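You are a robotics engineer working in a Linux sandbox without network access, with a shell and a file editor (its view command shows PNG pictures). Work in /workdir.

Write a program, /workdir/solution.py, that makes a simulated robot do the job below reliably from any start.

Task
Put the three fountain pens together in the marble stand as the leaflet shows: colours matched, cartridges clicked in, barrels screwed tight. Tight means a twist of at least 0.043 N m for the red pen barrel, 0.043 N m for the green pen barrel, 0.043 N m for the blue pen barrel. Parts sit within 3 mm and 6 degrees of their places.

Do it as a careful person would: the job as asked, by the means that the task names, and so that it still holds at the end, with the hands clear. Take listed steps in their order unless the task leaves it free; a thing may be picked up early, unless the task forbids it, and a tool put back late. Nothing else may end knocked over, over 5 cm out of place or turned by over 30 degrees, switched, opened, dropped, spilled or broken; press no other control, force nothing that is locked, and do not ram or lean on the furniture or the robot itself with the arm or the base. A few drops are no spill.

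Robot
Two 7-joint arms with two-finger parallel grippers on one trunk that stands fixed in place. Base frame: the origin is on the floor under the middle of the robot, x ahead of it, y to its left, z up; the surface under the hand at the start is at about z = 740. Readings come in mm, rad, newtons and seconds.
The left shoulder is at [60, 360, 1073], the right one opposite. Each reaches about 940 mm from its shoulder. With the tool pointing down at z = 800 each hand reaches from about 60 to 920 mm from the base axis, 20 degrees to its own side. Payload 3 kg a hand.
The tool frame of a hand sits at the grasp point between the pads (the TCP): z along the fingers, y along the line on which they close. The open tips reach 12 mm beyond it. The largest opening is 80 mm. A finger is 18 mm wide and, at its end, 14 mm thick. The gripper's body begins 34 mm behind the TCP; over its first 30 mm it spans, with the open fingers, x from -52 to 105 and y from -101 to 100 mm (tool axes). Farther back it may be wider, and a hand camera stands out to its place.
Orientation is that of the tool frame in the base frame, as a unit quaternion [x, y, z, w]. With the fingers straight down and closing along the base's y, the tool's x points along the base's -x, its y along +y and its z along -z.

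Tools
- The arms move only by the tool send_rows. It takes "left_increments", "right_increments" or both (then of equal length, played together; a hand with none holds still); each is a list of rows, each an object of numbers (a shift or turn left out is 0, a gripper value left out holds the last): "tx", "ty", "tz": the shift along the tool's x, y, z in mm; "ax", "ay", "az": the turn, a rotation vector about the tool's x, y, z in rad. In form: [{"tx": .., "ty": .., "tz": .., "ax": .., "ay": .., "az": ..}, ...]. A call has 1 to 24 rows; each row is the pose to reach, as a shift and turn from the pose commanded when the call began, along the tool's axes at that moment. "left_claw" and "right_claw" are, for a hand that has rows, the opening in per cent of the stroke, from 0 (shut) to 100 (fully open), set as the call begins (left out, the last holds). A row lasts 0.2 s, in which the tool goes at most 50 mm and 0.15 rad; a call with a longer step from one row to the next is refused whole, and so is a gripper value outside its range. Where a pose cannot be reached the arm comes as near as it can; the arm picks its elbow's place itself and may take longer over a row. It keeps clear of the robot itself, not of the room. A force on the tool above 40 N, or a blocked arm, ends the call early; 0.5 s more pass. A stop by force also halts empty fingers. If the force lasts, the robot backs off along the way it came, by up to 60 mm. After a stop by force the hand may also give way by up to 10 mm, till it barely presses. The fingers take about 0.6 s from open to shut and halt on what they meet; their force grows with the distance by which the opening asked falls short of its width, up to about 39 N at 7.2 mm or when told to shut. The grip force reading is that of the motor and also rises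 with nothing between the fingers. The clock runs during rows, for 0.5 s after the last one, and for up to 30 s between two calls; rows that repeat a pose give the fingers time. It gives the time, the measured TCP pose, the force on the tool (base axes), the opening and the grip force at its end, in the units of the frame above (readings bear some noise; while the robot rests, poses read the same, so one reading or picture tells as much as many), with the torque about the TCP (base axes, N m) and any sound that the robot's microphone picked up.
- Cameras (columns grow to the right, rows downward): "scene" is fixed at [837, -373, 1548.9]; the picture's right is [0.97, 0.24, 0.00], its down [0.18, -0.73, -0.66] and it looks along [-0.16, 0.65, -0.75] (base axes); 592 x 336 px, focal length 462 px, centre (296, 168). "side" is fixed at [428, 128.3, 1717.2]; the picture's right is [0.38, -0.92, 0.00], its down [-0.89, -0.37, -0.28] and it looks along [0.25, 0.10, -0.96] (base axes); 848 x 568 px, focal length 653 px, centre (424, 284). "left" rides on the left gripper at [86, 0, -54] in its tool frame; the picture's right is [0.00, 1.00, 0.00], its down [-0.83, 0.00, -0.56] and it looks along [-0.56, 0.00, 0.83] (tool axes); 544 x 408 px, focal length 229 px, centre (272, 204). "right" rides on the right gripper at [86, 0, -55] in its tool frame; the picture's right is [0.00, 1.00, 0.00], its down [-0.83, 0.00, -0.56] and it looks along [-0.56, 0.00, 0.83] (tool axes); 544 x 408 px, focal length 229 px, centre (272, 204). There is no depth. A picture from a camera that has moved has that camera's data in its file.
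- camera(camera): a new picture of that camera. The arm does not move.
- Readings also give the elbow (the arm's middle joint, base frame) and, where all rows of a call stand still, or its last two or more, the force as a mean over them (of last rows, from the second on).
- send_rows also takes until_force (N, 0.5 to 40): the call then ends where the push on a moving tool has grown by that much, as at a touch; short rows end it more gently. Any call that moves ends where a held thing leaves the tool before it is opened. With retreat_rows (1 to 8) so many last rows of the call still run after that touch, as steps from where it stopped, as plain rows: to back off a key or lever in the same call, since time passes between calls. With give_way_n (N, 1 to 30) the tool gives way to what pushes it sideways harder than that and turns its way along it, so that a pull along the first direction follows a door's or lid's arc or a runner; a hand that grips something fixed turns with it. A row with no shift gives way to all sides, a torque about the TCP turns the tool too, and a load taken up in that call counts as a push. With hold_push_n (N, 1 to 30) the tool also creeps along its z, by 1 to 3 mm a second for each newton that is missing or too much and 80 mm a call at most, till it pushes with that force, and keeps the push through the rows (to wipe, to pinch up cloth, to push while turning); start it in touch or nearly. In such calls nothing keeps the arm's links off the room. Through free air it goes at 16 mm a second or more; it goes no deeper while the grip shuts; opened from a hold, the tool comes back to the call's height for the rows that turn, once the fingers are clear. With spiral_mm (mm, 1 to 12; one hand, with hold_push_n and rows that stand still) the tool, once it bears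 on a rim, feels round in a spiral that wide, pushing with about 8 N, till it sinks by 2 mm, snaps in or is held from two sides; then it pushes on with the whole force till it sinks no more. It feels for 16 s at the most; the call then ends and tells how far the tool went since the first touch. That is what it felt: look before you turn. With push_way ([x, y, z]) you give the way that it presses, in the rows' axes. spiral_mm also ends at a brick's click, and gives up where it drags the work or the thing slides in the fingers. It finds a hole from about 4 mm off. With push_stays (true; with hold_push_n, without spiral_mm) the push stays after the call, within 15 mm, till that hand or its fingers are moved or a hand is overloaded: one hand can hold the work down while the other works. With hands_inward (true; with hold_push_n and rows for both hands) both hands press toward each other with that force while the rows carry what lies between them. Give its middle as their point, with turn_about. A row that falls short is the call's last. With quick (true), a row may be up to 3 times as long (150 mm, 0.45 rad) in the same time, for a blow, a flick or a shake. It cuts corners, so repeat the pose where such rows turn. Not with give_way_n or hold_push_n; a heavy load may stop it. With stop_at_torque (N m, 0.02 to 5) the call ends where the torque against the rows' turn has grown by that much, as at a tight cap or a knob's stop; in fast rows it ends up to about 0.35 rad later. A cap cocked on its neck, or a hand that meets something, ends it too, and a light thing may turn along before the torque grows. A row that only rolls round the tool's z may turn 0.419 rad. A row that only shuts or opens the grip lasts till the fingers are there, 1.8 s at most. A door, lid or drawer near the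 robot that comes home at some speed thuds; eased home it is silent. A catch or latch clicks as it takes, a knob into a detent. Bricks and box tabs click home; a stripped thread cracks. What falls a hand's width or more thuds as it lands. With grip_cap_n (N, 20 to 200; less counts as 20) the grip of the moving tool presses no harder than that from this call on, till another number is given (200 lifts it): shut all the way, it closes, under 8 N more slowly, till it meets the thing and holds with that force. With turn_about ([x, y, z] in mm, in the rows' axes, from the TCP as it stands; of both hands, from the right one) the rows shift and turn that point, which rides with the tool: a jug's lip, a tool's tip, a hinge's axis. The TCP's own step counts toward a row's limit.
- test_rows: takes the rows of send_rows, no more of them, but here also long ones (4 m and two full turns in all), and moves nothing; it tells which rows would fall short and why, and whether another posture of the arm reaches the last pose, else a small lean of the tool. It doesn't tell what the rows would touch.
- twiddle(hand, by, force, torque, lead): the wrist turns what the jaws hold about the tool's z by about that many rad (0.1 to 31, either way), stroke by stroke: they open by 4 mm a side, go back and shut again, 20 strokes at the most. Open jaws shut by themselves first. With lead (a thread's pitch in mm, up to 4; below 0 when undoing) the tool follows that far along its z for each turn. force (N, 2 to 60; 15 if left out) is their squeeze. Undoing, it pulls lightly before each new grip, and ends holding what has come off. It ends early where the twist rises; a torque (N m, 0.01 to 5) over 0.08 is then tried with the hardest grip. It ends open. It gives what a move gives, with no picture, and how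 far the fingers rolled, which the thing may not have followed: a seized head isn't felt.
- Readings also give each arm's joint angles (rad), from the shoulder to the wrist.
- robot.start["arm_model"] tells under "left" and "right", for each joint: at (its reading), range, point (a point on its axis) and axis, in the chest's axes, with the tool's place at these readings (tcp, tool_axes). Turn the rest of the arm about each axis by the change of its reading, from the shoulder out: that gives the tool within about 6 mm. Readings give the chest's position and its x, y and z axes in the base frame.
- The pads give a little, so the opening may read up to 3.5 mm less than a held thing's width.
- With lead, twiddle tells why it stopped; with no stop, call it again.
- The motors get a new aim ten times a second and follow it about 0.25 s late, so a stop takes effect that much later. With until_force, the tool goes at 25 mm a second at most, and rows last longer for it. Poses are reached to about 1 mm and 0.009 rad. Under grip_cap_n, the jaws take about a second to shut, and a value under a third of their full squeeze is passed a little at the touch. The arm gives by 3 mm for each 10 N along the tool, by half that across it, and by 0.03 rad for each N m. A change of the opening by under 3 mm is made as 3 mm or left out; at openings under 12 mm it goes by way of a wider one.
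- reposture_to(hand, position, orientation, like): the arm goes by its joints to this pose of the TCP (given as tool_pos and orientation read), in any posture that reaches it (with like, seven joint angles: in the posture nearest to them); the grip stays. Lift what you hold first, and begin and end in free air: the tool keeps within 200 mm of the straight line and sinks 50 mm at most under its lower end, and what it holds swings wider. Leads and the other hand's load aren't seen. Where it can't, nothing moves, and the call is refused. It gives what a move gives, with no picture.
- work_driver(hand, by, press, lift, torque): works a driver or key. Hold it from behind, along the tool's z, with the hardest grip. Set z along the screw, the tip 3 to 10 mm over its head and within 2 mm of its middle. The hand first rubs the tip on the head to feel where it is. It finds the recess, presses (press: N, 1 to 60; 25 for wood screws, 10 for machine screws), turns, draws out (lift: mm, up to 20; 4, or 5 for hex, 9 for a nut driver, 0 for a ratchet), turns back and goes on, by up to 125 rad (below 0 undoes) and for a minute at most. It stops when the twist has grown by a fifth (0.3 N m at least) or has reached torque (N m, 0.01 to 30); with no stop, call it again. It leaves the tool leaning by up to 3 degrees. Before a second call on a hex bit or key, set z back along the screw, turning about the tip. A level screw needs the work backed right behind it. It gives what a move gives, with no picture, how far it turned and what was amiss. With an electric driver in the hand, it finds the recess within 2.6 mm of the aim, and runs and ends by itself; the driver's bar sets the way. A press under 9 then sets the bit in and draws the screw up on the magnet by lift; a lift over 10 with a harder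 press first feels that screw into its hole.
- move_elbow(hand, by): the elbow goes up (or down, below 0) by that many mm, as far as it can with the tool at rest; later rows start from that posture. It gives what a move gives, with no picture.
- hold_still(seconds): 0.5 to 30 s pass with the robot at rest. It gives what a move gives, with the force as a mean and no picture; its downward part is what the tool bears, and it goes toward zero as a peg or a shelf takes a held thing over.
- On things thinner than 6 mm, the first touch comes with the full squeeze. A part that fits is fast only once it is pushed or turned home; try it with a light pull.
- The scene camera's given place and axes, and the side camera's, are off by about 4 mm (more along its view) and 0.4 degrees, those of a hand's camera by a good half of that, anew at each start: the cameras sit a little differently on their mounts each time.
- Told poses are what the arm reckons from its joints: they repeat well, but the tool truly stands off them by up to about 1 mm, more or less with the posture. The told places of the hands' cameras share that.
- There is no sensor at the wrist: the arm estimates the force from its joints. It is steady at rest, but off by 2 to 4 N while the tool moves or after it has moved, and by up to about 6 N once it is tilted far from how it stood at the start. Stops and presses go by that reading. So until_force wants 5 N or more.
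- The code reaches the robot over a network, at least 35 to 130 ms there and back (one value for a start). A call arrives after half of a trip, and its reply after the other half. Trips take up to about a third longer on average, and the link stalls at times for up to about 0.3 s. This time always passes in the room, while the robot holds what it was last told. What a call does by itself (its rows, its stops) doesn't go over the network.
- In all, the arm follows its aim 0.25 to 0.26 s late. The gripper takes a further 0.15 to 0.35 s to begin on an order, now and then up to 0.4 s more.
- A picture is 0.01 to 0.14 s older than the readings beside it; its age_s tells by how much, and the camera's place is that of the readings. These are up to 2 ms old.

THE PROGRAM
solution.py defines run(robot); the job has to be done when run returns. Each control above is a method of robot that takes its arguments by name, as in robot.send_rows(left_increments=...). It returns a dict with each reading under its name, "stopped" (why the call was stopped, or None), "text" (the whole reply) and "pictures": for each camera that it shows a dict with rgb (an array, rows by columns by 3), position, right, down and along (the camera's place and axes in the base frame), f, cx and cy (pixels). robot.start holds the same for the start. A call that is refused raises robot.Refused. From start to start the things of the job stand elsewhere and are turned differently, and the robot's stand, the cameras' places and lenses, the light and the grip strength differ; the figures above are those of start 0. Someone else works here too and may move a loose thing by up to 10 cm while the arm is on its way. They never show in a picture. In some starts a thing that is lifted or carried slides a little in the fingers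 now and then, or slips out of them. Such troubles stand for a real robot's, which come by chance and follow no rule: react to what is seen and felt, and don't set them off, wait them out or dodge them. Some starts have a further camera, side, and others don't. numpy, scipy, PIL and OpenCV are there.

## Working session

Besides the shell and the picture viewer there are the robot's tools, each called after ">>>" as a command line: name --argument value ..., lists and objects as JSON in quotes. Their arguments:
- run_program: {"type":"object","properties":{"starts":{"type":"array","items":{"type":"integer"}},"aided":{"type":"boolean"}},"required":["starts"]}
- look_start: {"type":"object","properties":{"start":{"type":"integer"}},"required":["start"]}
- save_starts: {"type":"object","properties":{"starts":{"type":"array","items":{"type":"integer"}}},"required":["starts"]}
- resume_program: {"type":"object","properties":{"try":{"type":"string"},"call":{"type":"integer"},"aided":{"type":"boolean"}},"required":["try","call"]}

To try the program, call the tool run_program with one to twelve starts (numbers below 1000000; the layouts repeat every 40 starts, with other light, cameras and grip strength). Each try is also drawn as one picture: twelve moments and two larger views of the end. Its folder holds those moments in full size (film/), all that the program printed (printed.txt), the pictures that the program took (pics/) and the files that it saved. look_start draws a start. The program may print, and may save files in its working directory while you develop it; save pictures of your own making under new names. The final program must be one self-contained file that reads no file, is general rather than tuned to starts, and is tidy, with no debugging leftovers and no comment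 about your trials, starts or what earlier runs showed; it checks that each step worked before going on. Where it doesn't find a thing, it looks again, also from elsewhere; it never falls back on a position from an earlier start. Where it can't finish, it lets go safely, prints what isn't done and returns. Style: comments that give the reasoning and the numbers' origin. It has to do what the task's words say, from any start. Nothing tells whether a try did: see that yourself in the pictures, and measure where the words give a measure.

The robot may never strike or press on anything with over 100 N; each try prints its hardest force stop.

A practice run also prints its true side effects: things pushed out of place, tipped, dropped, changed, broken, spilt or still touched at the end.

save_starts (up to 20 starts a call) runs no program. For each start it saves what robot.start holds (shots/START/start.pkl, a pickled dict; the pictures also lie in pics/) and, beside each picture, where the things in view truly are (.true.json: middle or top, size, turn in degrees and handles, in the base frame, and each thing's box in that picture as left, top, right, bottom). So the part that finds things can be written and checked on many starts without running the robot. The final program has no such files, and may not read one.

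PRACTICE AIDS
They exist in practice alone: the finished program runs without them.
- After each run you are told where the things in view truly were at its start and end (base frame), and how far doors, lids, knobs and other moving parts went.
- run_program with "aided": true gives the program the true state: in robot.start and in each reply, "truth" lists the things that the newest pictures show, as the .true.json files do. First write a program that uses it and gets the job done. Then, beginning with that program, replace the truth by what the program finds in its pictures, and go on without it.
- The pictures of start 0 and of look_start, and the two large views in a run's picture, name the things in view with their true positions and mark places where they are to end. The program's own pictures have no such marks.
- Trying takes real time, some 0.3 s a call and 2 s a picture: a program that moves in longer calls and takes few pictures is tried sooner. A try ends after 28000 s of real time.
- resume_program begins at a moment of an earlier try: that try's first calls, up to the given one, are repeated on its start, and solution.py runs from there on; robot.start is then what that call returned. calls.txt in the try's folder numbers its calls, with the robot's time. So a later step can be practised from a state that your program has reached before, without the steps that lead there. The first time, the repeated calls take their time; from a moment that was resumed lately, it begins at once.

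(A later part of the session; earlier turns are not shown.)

>>> run_program --starts '[1,0]' --aided true

```text
start 1: the program ran to its end; ended at 153 s after 96 calls; force stops 0; side effects: none; picture: runs/016_start1/film.png
truly, at the start (base frame, mm): marble pen stand middle [737.0, 251.0, 771.0], turned 85.0 degrees; red nib section middle [627.0, 165.0, 761.0], turned -93.0 degrees; green nib section middle [632.0, 265.0, 761.0], turned -93.0 degrees; blue nib section middle [630.0, 215.0, 761.0], turned -93.0 degrees; red ink cartridge middle [685.0, 4.0, 775.0], turned -160.0 degrees; red pen barrel middle [749.0, -26.0, 805.0], turned -160.0 degrees; green ink cartridge middle [703.0, -43.0, 775.0], turned -160.0 degrees; green pen barrel middle [715.0, 68.0, 805.0], turned -160.0 degrees; blue ink cartridge middle [668.0, 51.0, 775.0], turned -160.0 degrees; blue pen barrel middle [732.0, 21.0, 805.0], turned -160.0 degrees; shop door lever middle [389.0, 572.0, 1021.0], turned to -0.0 degrees (shut 0.0, open 40.0); dispenser cheek middle [705.0, -165.0, 766.0], turned -83.0 degrees; dispenser cheek middle [670.0, -225.0, 766.0], turned -97.0 degrees; spindle knob middle [670.0, -320.0, 756.0], turned 180.0 degrees; tape rail middle [800.0, -200.0, 752.0], turned -95.0 degrees; tape spindle middle [670.0, -420.0, 809.0], turned 180.0 degrees
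truly, at the end (base frame, mm): marble pen stand middle [737.0, 251.0, 771.0], turned 85.0 degrees; red nib section middle [730.0, 183.0, 797.0], turned -122.0 degrees; green nib section middle [632.0, 265.0, 761.0], turned -93.0 degrees; blue nib section middle [630.0, 215.0, 761.0], turned -93.0 degrees; red ink cartridge middle [685.0, 4.0, 775.0], turned -160.0 degrees; red pen barrel middle [749.0, -26.0, 805.0], turned -160.0 degrees; green ink cartridge middle [703.0, -43.0, 775.0], turned -160.0 degrees; green pen barrel middle [715.0, 68.0, 805.0], turned -160.0 degrees; blue ink cartridge middle [668.0, 51.0, 775.0], turned -160.0 degrees; blue pen barrel middle [732.0, 21.0, 805.0], turned -160.0 degrees; shop door lever middle [389.0, 572.0, 1021.0], turned to -0.0 degrees (shut 0.0, open 40.0); tape spindle middle [670.0, -420.0, 809.0], turned 180.0 degrees; pen rest middle [638.0, 214.0, 749.0], turned -93.0 degrees; dispenser cheek middle [670.0, -225.0, 766.0], turned -97.0 degrees; spindle knob middle [670.0, -320.0, 756.0], turned 180.0 degrees; shop door middle [100.0, 572.0, 999.0], turned to 0.0 degrees (shut 0.0, open 100.0)
truly, parts that move: shop door lever turns from 0 (shut) to 40 (open) degrees: -0 at the start, -0 to -0 on the way, -0 at the end; shop door turns from 0 (shut) to 100 (open) degrees: 0 at the start, 0 to 0 on the way, 0 at the end
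100 the red section is not in its pen
110 no hand can bring the red section to its socket
122 the red section is nowhere to be seen
133 no hand can bring the red section to its socket
145 no hand can bring the red section to its socket
145 not done: no hand can bring the red section to its socket
end t=153 calls=96 pics=25 real=165 cpu=27

start 0: the program ran to its end; ended at 224 s after 152 calls; force stops 1, the hardest at 40 N; side effects: shop door leaf is still touched; picture: runs/016_start0/film.png
truly, at the start (base frame, mm): marble pen stand middle [797.0, 98.0, 771.0], turned 96.0 degrees; red nib section middle [732.0, 311.0, 761.0], turned -104.0 degrees; green nib section middle [756.0, 408.0, 761.0], turned -104.0 degrees; blue nib section middle [744.0, 359.0, 761.0], turned -104.0 degrees; red ink cartridge middle [666.0, 93.0, 775.0], turned -178.0 degrees; red pen barrel middle [718.0, 44.0, 805.0], turned -178.0 degrees; green ink cartridge middle [668.0, 43.0, 775.0], turned -178.0 degrees; green pen barrel middle [714.0, 144.0, 805.0], turned -178.0 degrees; blue ink cartridge middle [664.0, 143.0, 775.0], turned -178.0 degrees; blue pen barrel middle [716.0, 94.0, 805.0], turned -178.0 degrees; shop door lever middle [389.0, 572.0, 1021.0], turned to -0.0 degrees (shut 0.0, open 40.0); dispenser cheek middle [670.0, -225.0, 766.0], turned -97.0 degrees; dispenser cheek middle [705.0, -165.0, 766.0], turned -83.0 degrees; spindle knob middle [670.0, -320.0, 756.0], turned -180.0 degrees; tape rail middle [800.0, -200.0, 752.0], turned -95.0 degrees; tape spindle middle [670.0, -420.0, 809.0], turned -180.0 degrees
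truly, at the end (base frame, mm): marble pen stand middle [796.0, 98.0, 771.0], turned 96.0 degrees; red nib section middle [803.0, 30.0, 797.0], turned -70.0 degrees; green nib section middle [796.0, 98.0, 797.0], turned -131.0 degrees; blue nib section middle [744.0, 360.0, 761.0], turned -104.0 degrees; red ink cartridge middle [666.0, 93.0, 775.0], turned -178.0 degrees; red pen barrel middle [718.0, 44.0, 805.0], turned -178.0 degrees; green ink cartridge middle [668.0, 43.0, 775.0], turned -178.0 degrees; green pen barrel middle [714.0, 144.0, 805.0], turned -178.0 degrees; blue ink cartridge middle [664.0, 143.0, 775.0], turned -178.0 degrees; blue pen barrel middle [716.0, 94.0, 805.0], turned -178.0 degrees; shop door lever middle [389.0, 572.0, 1021.0], turned to -0.0 degrees (shut 0.0, open 40.0); tape spindle middle [670.0, -420.0, 809.0], turned -180.0 degrees; dispenser cheek middle [670.0, -225.0, 766.0], turned -97.0 degrees; spindle knob middle [670.0, -320.0, 756.0], turned -180.0 degrees; shop door middle [100.0, 572.0, 999.0], turned to -0.0 degrees (shut 0.0, open 100.0)
truly, parts that move: shop door lever turns from 0 (shut) to 40 (open) degrees: -0 at the start, -0 to -0 on the way, -0 at the end; shop door turns from 0 (shut) to 100 (open) degrees: -0 at the start, -0 to -0 on the way, -0 at the end
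174 the green section is not in its pen
184 no hand can bring the green section to its socket
196 the green section is nowhere to be seen
207 no hand can bring the green section to its socket
218 no hand can bring the green section to its socket
218 not done: no hand can bring the green section to its socket
end t=224 calls=152 pics=32 real=252 cpu=26
```

```bash
cd /workdir; cut -c1-230 runs/016_start1/log.txt | sed -n 1,135p
```

```text
   0.0 #0 survey [[728.  246.4 761. ], [700.   0. 740.], [ 700. -250.  740.], [700. 250. 740.]]
   0.0 #0 park right hand
   5.6 #1       r repo [] [ 532.  -221.6 1059.2] z[   2.   -6. -100.] x[-100.    2.   -2.] F [ 0.3  0.  -0.6] w 80.0 elb -358.9 q4 2.28
   7.3 #2       r repo [] [ 400.  -270.6 1083.3] z[   0.    0. -100.] x[-100.    0.    0.] F [-0.2 -0.5  0.8] w 80.0 elb -434.0 q4 2.63
   8.6 #3       l repo [] [ 560.5  274.2 1050.6] z[  -0.   -0. -100.] x[-99.  17.   0.] F [ 0.7  0.8 -0.4] w 80.0 elb 356.0 q4 2.23
   8.6 #4    look left v1
  10.7 #5       l repo [] [ 610.1  266.1 1010.7] z[  -0.    0. -100.] x[-70. -71.   0.] F [0.1 1.4 0.3] w 80.0 elb 336.8 q4 2.11
  10.7 #6    look left v2
  12.9 #7       l repo [] [ 610.5  265.9 1011. ] z[  -0.    0. -100.] x[-99.  17.   0.] F [-0.1  1.   0.6] w 80.0 elb 338.0 q4 2.11
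  15.0 #8       l repo [] [ 610.1  266.5 1010.9] z[  -0.   -0. -100.] x[-43.  90.  -0.] F [ 1.3  1.  -0.1] w 80.0 elb 339.8 q4 2.11
  15.0 #9    look left v3
  15.0 #9 calibrate left hand stand@[738.9 250.  761.3]/[  0.   0. 100.]
  18.8 #10       l repo [] [709.4 254.7 906.2] z[  -0.   -0. -100.] x[-19.  98.  -0.] F [ 0.9  1.1 -0.6] w 80.0 elb 302.8 q4 1.78
  18.8 #11    look left v4
  21.3 #12       l repo [] [709.6 254.8 891.6] z[   0.    0. -100.] x[-99.  16.   0.] F [0.4 0.9 0. ] w 80.0 elb 296.0 q4 1.78
  21.3 #13    look left v5
  23.9 #14       l repo [] [709.1 254.5 905.6] z[  -0.   -0. -100.] x[-48. -87.   0.] F [0.3 0.4 0.3] w 80.0 elb 295.9 q4 1.78
  23.9 #15    look left v6
  23.9 #15   mount [-0.1 -0.6  2.7] [ 0.8 -0.2 -0.1]
  23.9 #15   have stand@[737.3 250.6 761.4]/[ -0.  -0. 100.] ERR [ 0.3 -0.4 -9.6] true [737.0, 251.0, 771.0] tilt 0 yaw 85.0
  23.9 #15   have red barrel@[748.4 -25.4 804.9]/[  0.  -0. 100.] ERR [-0.6  0.6 -0.1] true [749.0, -26.0, 805.0] tilt 0 yaw -160.0
  23.9 #15   have green barrel@[714.4  68.1 804.8]/[  0.  -0. 100.] ERR [-0.6  0.1 -0.2] true [715.0, 68.0, 805.0] tilt 0 yaw -160.0
  23.9 #15   have blue barrel@[731.2  21.  804.9]/[  0.  -0. 100.] ERR [-0.8 -0.  -0.1] true [732.0, 21.0, 805.0] tilt 0 yaw -160.0
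  23.9 #15   have red cartridge@[684.7   2.5 774.7]/[ -0.   0. 100.] ERR [-0.3 -1.5 -0.3] true [685.0, 4.0, 775.0] tilt 0 yaw -160.0
  23.9 #15   have green cartridge@[702.2 -42.3 774.9]/[ -0.   0. 100.] ERR [-0.8  0.7 -0.1] true [703.0, -43.0, 775.0] tilt 0 yaw -160.0
  23.9 #15   have blue cartridge@[667.3  51.2 774.8]/[ -0.   0. 100.] ERR [-0.7  0.2 -0.2] true [668.0, 51.0, 775.0] tilt 0 yaw -160.0
  23.9 #15   have red section@[627.6 165.8 760.9]/[100.  -2.   0.] ERR [ 0.6  0.8 -0.1] true [627.0, 165.0, 761.0] tilt 90 yaw -93.0
  23.9 #15   have green section@[632.1 265.5 760.7]/[100.  -4.   0.] ERR [ 0.1  0.5 -0.3] true [632.0, 265.0, 761.0] tilt 90 yaw -93.0
  23.9 #15   have blue section@[629.8 215.4 760.7]/[100.  -4.   0.] ERR [-0.2  0.4 -0.3] true [630.0, 215.0, 761.0] tilt 90 yaw -93.0
  23.9 #15 mount [section, red]
  23.9 #15   -> plan_fetch [left hand, [ 3.4 -0.  10. ] z[-100.    0.   -0.] x[   0.   -0. -100.], left hand] 0.5s
  23.9 #15 pick left hand red section@[627.6 165.8 760.9]/[100.  -2.   0.] [ 3.4 -0.  10. ] z[-100.    0.   -0.] x[   0.   -0. -100.]
  23.9 #15 park right hand
  29.4 #16       l send [1, 32.5] [709.1 254.6 905.8] z[  -0.   -0. -100.] x[-49. -87.   0.] F [0.3 0.4 0.5] w 25.8 elb 295.9 q4 1.78
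  31.4 #17       l repo [] [637.6 165.1 881.1] z[   0.   -0. -100.] x[-100.    3.   -0.] F [ 0.7  0.8 -0.2] w 25.8 elb 274.0 q4 2.00
  31.4 #18    look left v7
  31.4 #18   confirm OK red section@[627.1 165.2 761. ]/[100.  -5.   0.] moved [-0.5 -0.5  0.1] a 0.92 l 0.87 ERR [ 0.1  0.2 -0. ] true [627.0, 165.0, 761.0] tilt 90 yaw -93.0
  32.3 #19       l send [1, 8.0] [636.3 164.8 880.7] z[  -0.   -0. -100.] x[-100.    5.   -0.] F [ 0.9  1.6 -0.5] w 25.8 elb 274.0 q4 2.00
  36.6 #20       l send [3, 8.0] [637.7 165.8 788.1] z[  -0.   -0. -100.] x[-100.    5.   -0.] F [-0.3 -0.1  0. ] w 25.8 elb 257.9 q4 1.97
  36.6 #21    look left v8
  36.6 #21   confirm OK red section@[625.4 165.5 761.2]/[100.  -6.   1.] moved [-1.8  0.2  0.3] a 0.72 l 0.79 ERR [-1.6  0.5  0.2] true [627.0, 165.0, 761.0] tilt 90 yaw -93.0
  37.5 #22       l send [1] [635.8 164.6 789.8] z[   1.    1. -100.] x[-100.    6.   -1.] F [ 0.   0.6 -0.7] w 25.8 elb 255.9 q4 1.98
  38.2 #23       l send [1] [635.4 164.9 788.1] z[   1.   -0. -100.] x[-100.    6.   -1.] F [-0.5  0.4 -0.8] w 25.8 elb 258.1 q4 1.98
  39.8 #24       l send [3, 8.0] [634.8 165.4 764.7] z[   1.   -0. -100.] x[-100.    6.   -1.] F [-0.5 -0.3  0.1] w 25.8 elb 254.0 q4 1.97
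  41.0 #25       l send [1, 0.0] [635.  165.4 764.7] z[   0.   -0. -100.] x[-100.    6.   -0.] F [-0.5 -0.9  0. ] w 13.7 elb 255.1 q4 1.96
  41.0 #25   took red section@[ 9.6 -0.   3.4]/[-100.    0.   -0.]
  42.8 #26       l send [6] [634.3 164.5 881.4] z[   0.   -0. -100.] x[-100.    6.   -0.] F [-0.2  0.8 -1.6] w 13.7 elb 277.1 q4 2.01
  42.8 #26 hand_over left hand [[-11.00, 1.57], [-13.00, 1.57], [-15.00, 1.57], [10.00, 1.57]..6]
  42.8 #26   -> next_grasp [[-11.00, 1.57], [  3.4  -0.  -11. ] z[-100.    0.   -0.] x[   0.   -0. -100.]] 0.0s
  42.8 #26   -> plan_meeting [ 681.2   83.2 1018.6] z[-34. -94.  -0.] x[   0.    0. -100.] 0.8s
  42.8 #26 park right hand
  46.5 #27       l repo [] [657.4 123.7 950. ] z[-37. -55. -74.] x[-74.  67. -13.] F [-0.1  0.6 -3.1] w 13.7 elb 295.0 q4 1.58
  49.1 #28       l repo [] [ 680.8   83.1 1018.5] z[-34. -94.  -0.] x[  -0.    1. -100.] F [-1.3  4.6 -2.3] w 13.7 elb 317.0 q4 1.48
  49.1 #29    look left v9
  49.1 #29   hold red section@[11.7  0.2  3.8]/[-100.   -0.   -1.] agree 0.42 ERR [-0.3 -0.5 -4.2] true [680.0, 80.0, 1011.0] tilt 1 yaw 159.0
  49.1 #29   -> next_grasp [[-11.00, 1.57], [  3.4  -0.  -11. ] z[-100.    0.   -0.] x[   0.   -0. -100.]] 0.0s
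  50.8 #30       r send [1, 32.5] [ 400.  -270.  1083.4] z[   0.    0. -100.] x[-100.    0.    0.] F [ 0.7 -0.9  0.3] w 25.4 elb -434.0 q4 2.63
  53.0 #31       r repo [] [ 483.8 -180.  1054.5] z[-26.  54. -80.] x[-84. -54.  -9.] F [-1.3 -1.2  1.8] w 25.4 elb -363.1 q4 2.31
  55.1 #32       r repo [] [ 568.3  -89.5 1025.1] z[-12.  92. -37.] x[-57. -37. -73.] F [-2.4  0.2  3.1] w 25.4 elb -322.0 q4 2.15
  57.1 #33       r repo [] [651.2   1.1 996.1] z[34. 94. -0.] x[  -1.   -0. -100.] F [-0.8  0.2  3.1] w 25.4 elb -269.0 q4 2.04
  60.1 #34       r send [2, 8.0] [669.9  52.6 995.6] z[34. 94. -1.] x[   0.   -1. -100.] F [-1.2 -0.2  1.1] w 25.4 elb -248.1 q4 1.89
  61.7 #35       r send [3, 8.0] [677.6  76.3 995.6] z[35. 94. -1.] x[  -1.   -1. -100.] F [-1.6 -0.2  2. ] w 25.4 elb -238.1 q4 1.81
  62.9 #36       r send [1, 0.0] [678.1  76.5 996. ] z[34. 94. -1.] x[  -1.   -1. -100.] F [-2.2  0.5  1.6] w 8.6 elb -238.1 q4 1.81
  62.9 #36   took red section@[-10.9  -0.    3.2]/[-100.    0.   -1.]
  64.0 #37       l send [1, 32.5] [ 680.9   83.  1018.6] z[-34. -94.  -1.] x[   0.    1. -100.] F [-0.6  3.2 -1.6] w 25.6 elb 317.1 q4 1.48
  65.2 #38       l send [3] [ 708.3  158.3 1019.2] z[-34. -94.  -1.] x[   0.    1. -100.] F [-0.5  3.  -3.2] w 25.6 elb 349.0 q4 1.33
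  65.2 #38 hand_over right hand [[16.10, 0.00], [18.10, 0.00], [30.00, 0.00], [32.00, 0.00]..7]
  65.2 #38   -> next_grasp [[16.10, 0.00], [ 0.   0.  19.5] z[   0.    0. -100.] x[100.  -0.   0.]] 0.0s
  65.2 #38   -> plan_meeting [678.1  76.5 996. ] z[34. 94. -1.] x[  -1.   -1. -100.] 0.7s
  65.2 #39    look right v10
  65.2 #39   hold red section@[-11.8   0.    2.8]/[-100.    0.   -3.] agree 0.45 ERR [-0.9  0.3 -4.3] true [680.0, 79.0, 1012.0] tilt 1 yaw 159.0
  65.2 #39   -> next_grasp [[16.10, 0.00], [ 0.   0.  19.5] z[   0.    0. -100.] x[100.  -0.   0.]] 0.0s
  66.8 #40       l send [1, 32.5] [ 708.3  158.4 1019.2] z[-34. -94.  -1.] x[   0.    1. -100.] F [-0.9  3.6 -3.4] w 25.6 elb 350.0 q4 1.33
  68.5 #41       l repo [] [ 693.8  117.8 1063.2] z[-47. -53. -71.] x[ 14.  74. -65.] F [-0.2  0.2 -1.7] w 25.6 elb 304.0 q4 1.10
  70.3 #42       l repo [] [ 678.7   77.5 1106.9] z[  -0.    1. -100.] x[34. 94.  1.] F [ 0.7 -0.3  0.2] w 25.6 elb 263.2 q4 1.41
  73.0 #43       l send [2, 8.0] [ 679.2   78.4 1052.3] z[   1.    3. -100.] x[34. 94.  3.] F [-0.4  1.2 -0.2] w 25.6 elb 259.0 q4 1.52
  74.6 #44       l send [3, 8.0] [ 679.1   78.6 1027.6] z[   1.    2. -100.] x[34. 94.  2.] F [0.9 0.2 0.1] w 25.6 elb 258.1 q4 1.57
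  75.8 #45       l send [1, 0.0] [ 679.1   78.5 1027.6] z[   1.    2. -100.] x[34. 94.  2.] F [1.5 0.2 0. ] w 14.1 elb 258.1 q4 1.57
  75.8 #45   took red section@[ 0.3 -0.  19.9]/[  -0.    0. -100.]
  76.8 #46       r send [1, 32.5] [678.3  76.1 995.9] z[35. 94. -1.] x[  -1.   -1. -100.] F [-1.3  1.4  2. ] w 25.4 elb -237.9 q4 1.81
  78.0 #47       r send [3] [650.4   1.3 996.8] z[35. 94. -1.] x[  -1.   -1. -100.] F [-1.2  1.2  1.8] w 25.4 elb -268.1 q4 2.05
  78.0 #47 insert left hand
  78.0 #47 park right hand
  80.0 #48       r repo [] [ 566.5  -88.6 1026. ] z[-11.  92. -37.] x[-57. -36. -73.] F [-1.5  0.1  2.4] w 25.4 elb -322.0 q4 2.16
  82.0 #49       r repo [] [ 483.  -179.1 1054.4] z[-25.  54. -80.] x[-84. -54. -10.] F [-1.1 -0.8  0.8] w 25.4 elb -362.8 q4 2.32
  84.3 #50       r repo [] [ 399.5 -269.9 1083.3] z[   0.    0. -100.] x[-100.   -0.   -0.] F [-0.1  0.8  0.7] w 25.4 elb -436.1 q4 2.63
  86.8 #51       l repo [] [731.4 182.3 919.6] z[   0.    0. -100.] x[-87.  50.  -0.] F [-0.3  0.  -0.6] w 14.1 elb 274.1 q4 1.60
  86.8 #52    look left v11
  86.8 #52   hold red section@[-0.7 -0.2 18.2]/[   5.    0. -100.] agree 0.78 ERR [ 1.9 -0.2 -2.6] true [730.0, 182.0, 904.0] tilt 1 yaw -121.0
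  86.8 #52   confirm OK stand@[737.7 250.6 761.3]/[ -0.  -0. 100.] moved [ 0.4  0.  -0.1] a 0.77 l 0.73 ERR [ 0.7 -0.4 -9.7] true [737.0, 251.0, 771.0] tilt 0 yaw 85.0
  86.8 #52   mouth [731.3 182.9 802. ] off [0. 0. 5.]
  87.7 #53       l send [1, 8.0] [731.2 183.2 920.2] z[  -4.    3. -100.] x[-87.  50.   5.] F [1.3 1.2 0.5] w 14.1 elb 272.2 q4 1.54
  90.6 #54       l send [2, 8.0] [732.  183.3 861.4] z[  -4.    3. -100.] x[-87.  50.   5.] F [ 0.6  1.6 -0.3] w 14.1 elb 267.0 q4 1.55
  90.6 #55    look left v12
  90.6 #55   hold red section@[-0.8 -0.1 18.3]/[   5.    0. -100.] agree 0.72 ERR [ 1.9 -0.8 -1.9] true [730.0, 184.0, 845.0] tilt 2 yaw -121.0
  90.6 #55   confirm OK stand@[737.4 250.9 761.3]/[ -0.   0. 100.] moved [-0.4  0.3 -0.1] a 0.78 l 0.74 ERR [ 0.4 -0.1 -9.7] true [737.0, 251.0, 771.0] tilt 0 yaw 85.0
  90.6 #55   mouth [731.  183.2 802. ] off [0. 0. 5.]
  91.5 #56       l send [1, 8.0] [731.  183.2 860.8] z[  -4.    3. -100.] x[-86.  51.   5.] F [ 1.4  1.8 -0.6] w 14.1 elb 267.0 q4 1.56
  92.3 #57       l send [1, 8.0] [731.1 182.9 856.8] z[  -5.    2. -100.] x[-87.  50.   5.] F [0.2 0.7 0.7] w 14.1 elb 266.9 q4 1.55
  93.0 #58       l send [1] [731.1 183.4 855.7] z[  -4.    3. -100.] x[-87.  50.   5.] F [ 1.6  1.2 -0.1] w 14.1 elb 266.1 q4 1.55
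  93.8 #59       l send [1] [731.1 183.7 855.8] z[  -4.    3. -100.] x[-87.  50.   5.] F [ 1.6  1.4 -0.2] w 14.1 elb 266.9 q4 1.56
  95.0 #60       l send [3, 8.0] [731.2 182.8 846.5] z[  -5.    2. -100.] x[-87.  50.   5.] F [-0.2 -0.6  0.2] w 14.1 elb 266.0 q4 1.55
  97.5 #61       l send [8, 8.0] [731.9 182.6 814.5] z[  -5.    3. -100.] x[-86.  50.   6.] F [1.4 0.6 1.2] w 14.1 elb 263.1 q4 1.53 stopped in row 8 (left hand): the force on the tool changed by as much as was asked; the commande
  97.5 #61 release left hand
  98.6 #62       l send [1, 32.5] [730.9 183.2 814.3] z[  -5.    3. -100.] x[-86.  50.   6.] F [0.3 1.1 0.5] w 26.0 elb 263.1 q4 1.54
  99.6 #63       l send [2] [730.8 183.6 881.1] z[  -5.    3. -100.] x[-86.  50.   6.] F [ 0.1  0.9 -0.4] w 26.0 elb 271.0 q4 1.55
  99.6 #64    look left v13
  99.6 #64   confirm OK stand@[737.3 250.8 761.2]/[ -0.   0. 100.] moved [-0.1 -0.1 -0. ] a 0.78 l 0.72 ERR [ 0.3 -0.2 -9.8] true [737.0, 251.0, 771.0] tilt 0 yaw 85.0
  99.6 #64   confirm NO red section@[730.2 183.3 796.7]/[  1.   0. 100.] moved [-0.4  0.2 -0.3] a 0.59 l -0.12 ERR [ 0.2  0.3 -0.3] true [730.0, 183.0, 797.0] tilt 0 yaw -122.0
  99.6 #64 PRINT the red section is not in its pen
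 100.7 #65       l send [1] [731.1 183.5 882.4] z[  -5.    3. -100.] x[-86.  50.   6.] F [ 0.1  0.7 -0.3] w 26.0 elb 271.0 q4 1.55
 100.7 #65 survey [[737.3 250.8 761.2]]
 100.7 #65 park right hand
 102.3 #66       l repo [] [649.9 230.6 967.2] z[  -2.    2. -100.] x[-94.  33.   3.] F [ 0.4 -0.3 -0.3] w 26.0 elb 308.0 q4 1.95
 103.6 #67       l repo [] [ 569.5  278.3 1051.6] z[   1.   -0. -100.] x[-99.  16.  -1.] F [ 0.8 -0.6  0.1] w 26.0 elb 355.9 q4 2.21
 103.6 #68    look left v14
 105.8 #69       l repo [] [ 618.5  269.6 1011. ] z[   0.    1. -100.] x[-69. -72.  -1.] F [-0.1  0.8  0. ] w 26.0 elb 333.1 q4 2.08
 105.8 #70    look left v15
 108.0 #71       l repo [] [ 618.5  269.5 1011.1] z[   0.   -0. -100.] x[-99.  16.  -0.] F [-0.1  0.9  0.1] w 26.0 elb 336.1 q4 2.08
 110.0 #72       l repo [] [ 618.6  269.6 1011.2] z[  -0.   -0. -100.] x[-44.  90.  -0.] F [ 0.4  0.8 -0.4] w 26.0 elb 338.0 q4 2.08
 110.0 #73    look left v16
 110.0 #73   have stand@[737.  250.1 761.3]/[  0.   0. 100.] ERR [-0.  -0.9 -9.7] true [737.0, 251.0, 771.0] tilt 0 yaw 85.0
 110.0 #73   have red barrel@[747.7 -24.7 805.1]/[  0.  -0. 100.] ERR [-1.3  1.3  0.1] true [749.0, -26.0, 805.0] tilt 0 yaw -160.0
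 110.0 #73   have green barrel@[713.9  68.2 805.2]/[  0.   0. 100.] ERR [-1.1  0.2  0.2] true [715.0, 68.0, 805.0] tilt 0 yaw -160.0
 110.0 #73   have blue barrel@[730.4  21.7 805.2]/[  0.   0. 100.] ERR [-1.6  0.7  0.2] true [732.0, 21.0, 805.0] tilt 0 yaw -160.0
 110.0 #73   have blue cartridge@[666.7  49.6 775. ]/[  0.   0. 100.] ERR [-1.3 -1.4 -0. ] true [668.0, 51.0, 775.0] tilt 0 yaw -160.0
 110.0 #73   have red section@[720.5 180.5 761.3]/[-29.  96.  -0.] ERR [ -9.5  -2.5 -35.7] true [730.0, 183.0, 797.0] tilt 0 yaw -122.0
 110.0 #73   have green section@[631.7 264.8 761.4]/[100.  -7.   0.] ERR [-0.3 -0.2  0.4] true [632.0, 265.0, 761.0] tilt 90 yaw -93.0
 110.0 #73   have blue section@[629.  214.9 761.5]/[100.  -6.   0.] ERR [-1.  -0.1  0.5] true [630.0, 215.0, 761.0] tilt 90 yaw -93.0
 110.0 #73 mount [section, red]
 110.0 #73 PRINT no hand can bring the red section to its socket
 110.0 #73 survey [[737.  250.1 761.3]]
 110.0 #73 park right hand
 115.5 #74       l repo [] [ 569.3  277.2 1050.9] z[  -0.   -0. -100.] x[-99.  16.   0.] F [ 2.1 -0.5 -0.1] w 26.0 elb 353.1 q4 2.21
 115.5 #75    look left v17
```

```bash
cd /workdir; grep -n -i "stopp\|leant\|blocked" runs/016_start0/log.txt | cut -c1-330; tail -8 runs/016_start0/log.txt | cut -c1-330; grep "confirm\|hold" runs/016_start0/log.txt | cut -c1-230
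```

```text
106:  97.8 #64       l send [8, 8.0] [803.2  29.8 816.5] z[ 33.   9. -94.] x[-91. -25. -34.] F [ 0.1 -1.2 -0.2] w 14.2 elb 204.9 q4 1.13 stops so far: 1, the hardest at 40 N stopped in row 8 (left hand): the force on the tool passed its limit at 40 N (the readings are from after the stop); the commanded pose is n
190: 171.5 #117       l send [8, 8.0] [797.1  97.5 814.6] z[  -5.    2. -100.] x[-96.  26.   6.] F [-0.2  0.   0.7] w 13.9 elb 239.9 q4 0.82 stops so far: 1, the hardest at 40 N stopped in row 8 (left hand): the force on the tool changed by as much as was asked; the commanded pose now lies on the row's line, as far a
286: 224.5 #152       l repo [] [ 399.7  270.6 1083.2] z[   0.   -0. -100.] x[-100.   -0.   -0.] F [ 2.2 -0.4 -1.1] w 25.8 elb 437.0 q4 2.63 the left forearm leant on something, up to 8 N stops so far: 1, the hardest at 40 N
 218.0 #150   have red section@[804.2  30.2 797. ]/[  0.   0. 100.] ERR [1.2 0.2 0. ] true [803.0, 30.0, 797.0] tilt 0 yaw -70.0
 218.0 #150 mount [section, green]
 218.0 #150 PRINT no hand can bring the green section to its socket
 218.0 #150 PRINT not done: no hand can bring the green section to its socket
 218.0 #150 park left hand
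 222.8 #151       l repo [] [ 542.1  204.4 1047.1] z[   0.    1. -100.] x[-81.  59.   0.] F [-0.1 -0.4 -0.5] w 25.8 elb 349.1 q4 2.24 stops so far: 1, the hardest at 40 N
 224.5 #152       l repo [] [ 399.7  270.6 1083.2] z[   0.   -0. -100.] x[-100.   -0.   -0.] F [ 2.2 -0.4 -1.1] w 25.8 elb 437.0 q4 2.63 the left forearm leant on something, up to 8 N stops so far: 1, the hardest at 40 N
 224.5 #152 park right hand
  31.3 #18   confirm OK red section@[731.3 311.1 761.5]/[ 97. -25.   0.] moved [-0.2  1.7  0.2] a 0.92 l 0.80 ERR [-0.7  0.1  0.5] true [732.0, 311.0, 761.0] tilt 90 yaw -104.0
  36.7 #21   confirm OK red section@[730.  311.6 761.6]/[ 97. -25.   0.] moved [-1.3  0.5  0.2] a 0.78 l 0.82 ERR [-2.   0.6  0.6] true [732.0, 311.0, 761.0] tilt 90 yaw -104.0
  48.3 #29   hold red section@[10.7  0.2  7.7]/[-100.   -0.   -3.] agree 0.47 ERR [ 0.4 -1.2 -2.2] true [720.0, 161.0, 1011.0] tilt 1 yaw 171.0
  64.7 #41   hold red section@[-8.  -0.   2.2]/[-100.   -0.   -7.] agree 0.30 ERR [-1.1 -0.9 -3.9] true [721.0, 160.0, 1010.0] tilt 1 yaw 171.0
  89.1 #57   hold red section@[ 4.6  0.1 19. ]/[-35.  -0. -94.] agree 0.66 ERR [ 2.3  0.4 -0.7] true [804.0, 31.0, 904.0] tilt 2 yaw -84.0
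  89.1 #57   confirm OK stand@[798.   98.2 761.4]/[ -0.   0. 100.] moved [ 0.6 -0.1 -0. ] a 0.79 l 0.74 ERR [ 1.   0.2 -9.6] true [797.0, 98.0, 771.0] tilt 0 yaw 96.0
  92.9 #60   hold red section@[ 4.4  0.3 19.5]/[-34.  -0. -94.] agree 0.71 ERR [ 2.7  1.  -1. ] true [803.0, 30.0, 844.0] tilt 2 yaw -84.0
  92.9 #60   confirm OK stand@[797.7  98.5 761.2]/[ -0.   0. 100.] moved [-0.3  0.3 -0.1] a 0.80 l 0.75 ERR [ 0.7  0.5 -9.8] true [797.0, 98.0, 771.0] tilt 0 yaw 96.0
  99.7 #67   confirm OK stand@[797.6  98.1 761.3]/[ -0.   0. 100.] moved [-0.  -0.3  0. ] a 0.79 l 0.75 ERR [ 1.6  0.1 -9.7] true [796.0, 98.0, 771.0] tilt 0 yaw 96.0
  99.7 #67   confirm OK red section@[803.8  30.1 795.9]/[  1.   1. 100.] moved [-0.5 -0.3 -1.1] a 0.71 l 0.33 ERR [ 0.8  0.1 -1.1] true [803.0, 30.0, 797.0] tilt 0 yaw -84.0
 104.9 #71   confirm OK green section@[755.8 408.9 761.2]/[ 97. -25.  -0.] moved [ 0.6  2.1 -0.1] a 0.80 l 0.83 ERR [-0.2 -0.1  0.2] true [756.0, 409.0, 761.0] tilt 90 yaw -104.0
 110.7 #74   confirm OK green section@[754.3 409.7 760.9]/[ 97. -23.  -0.] moved [-1.5  0.8 -0.3] a 0.63 l 0.79 ERR [-1.7  0.7 -0.1] true [756.0, 409.0, 761.0] tilt 90 yaw -104.0
 121.8 #82   hold green section@[10.4  0.2  3.4]/[-100.   -0.   -2.] agree 0.42 ERR [ 0.1 -0.6 -3. ] true [720.0, 120.0, 1012.0] tilt 0 yaw 135.0
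 138.5 #94   hold green section@[-8.8 -0.1  3.1]/[-100.   -0.   -4.] agree 0.45 ERR [-1.3 -0.9 -3.4] true [721.0, 120.0, 1011.0] tilt 0 yaw 135.0
 162.6 #110   hold green section@[-1.1  0.1 17.6]/[   5.   -0. -100.] agree 0.60 ERR [ 1.4 -0.9 -0.9] true [797.0, 99.0, 903.0] tilt 0 yaw -131.0
 162.6 #110   confirm OK stand@[797.3  98.1 761.4]/[ -0.   0. 100.] moved [-0.3 -0.1  0.1] a 0.75 l 0.66 ERR [ 1.3  0.1 -9.6] true [796.0, 98.0, 771.0] tilt 0 yaw 96.0
 166.3 #113   hold green section@[-1.3  0.5 18.2]/[   6.   -0. -100.] agree 0.63 ERR [ 2.3 -0.1 -2.6] true [796.0, 98.0, 845.0] tilt 2 yaw -131.0
 166.3 #113   confirm OK stand@[796.9  98.3 761.2]/[ -0.   0. 100.] moved [-0.4  0.2 -0.1] a 0.78 l 0.75 ERR [ 0.9  0.3 -9.8] true [796.0, 98.0, 771.0] tilt 0 yaw 96.0
 173.6 #120   confirm OK stand@[797.2  98.2 761.3]/[ -0.   0. 100.] moved [ 0.2 -0.   0. ] a 0.77 l 0.72 ERR [ 1.2  0.2 -9.7] true [796.0, 98.0, 771.0] tilt 0 yaw 96.0
 173.6 #120   confirm NO green section@[796.9  98.2 796.4]/[ -2.   1. 100.] moved [-0.2 -0.1 -0.6] a 0.36 l -0.12 ERR [ 0.9  0.2 -0.6] true [796.0, 98.0, 797.0] tilt 0 yaw -131.0
```

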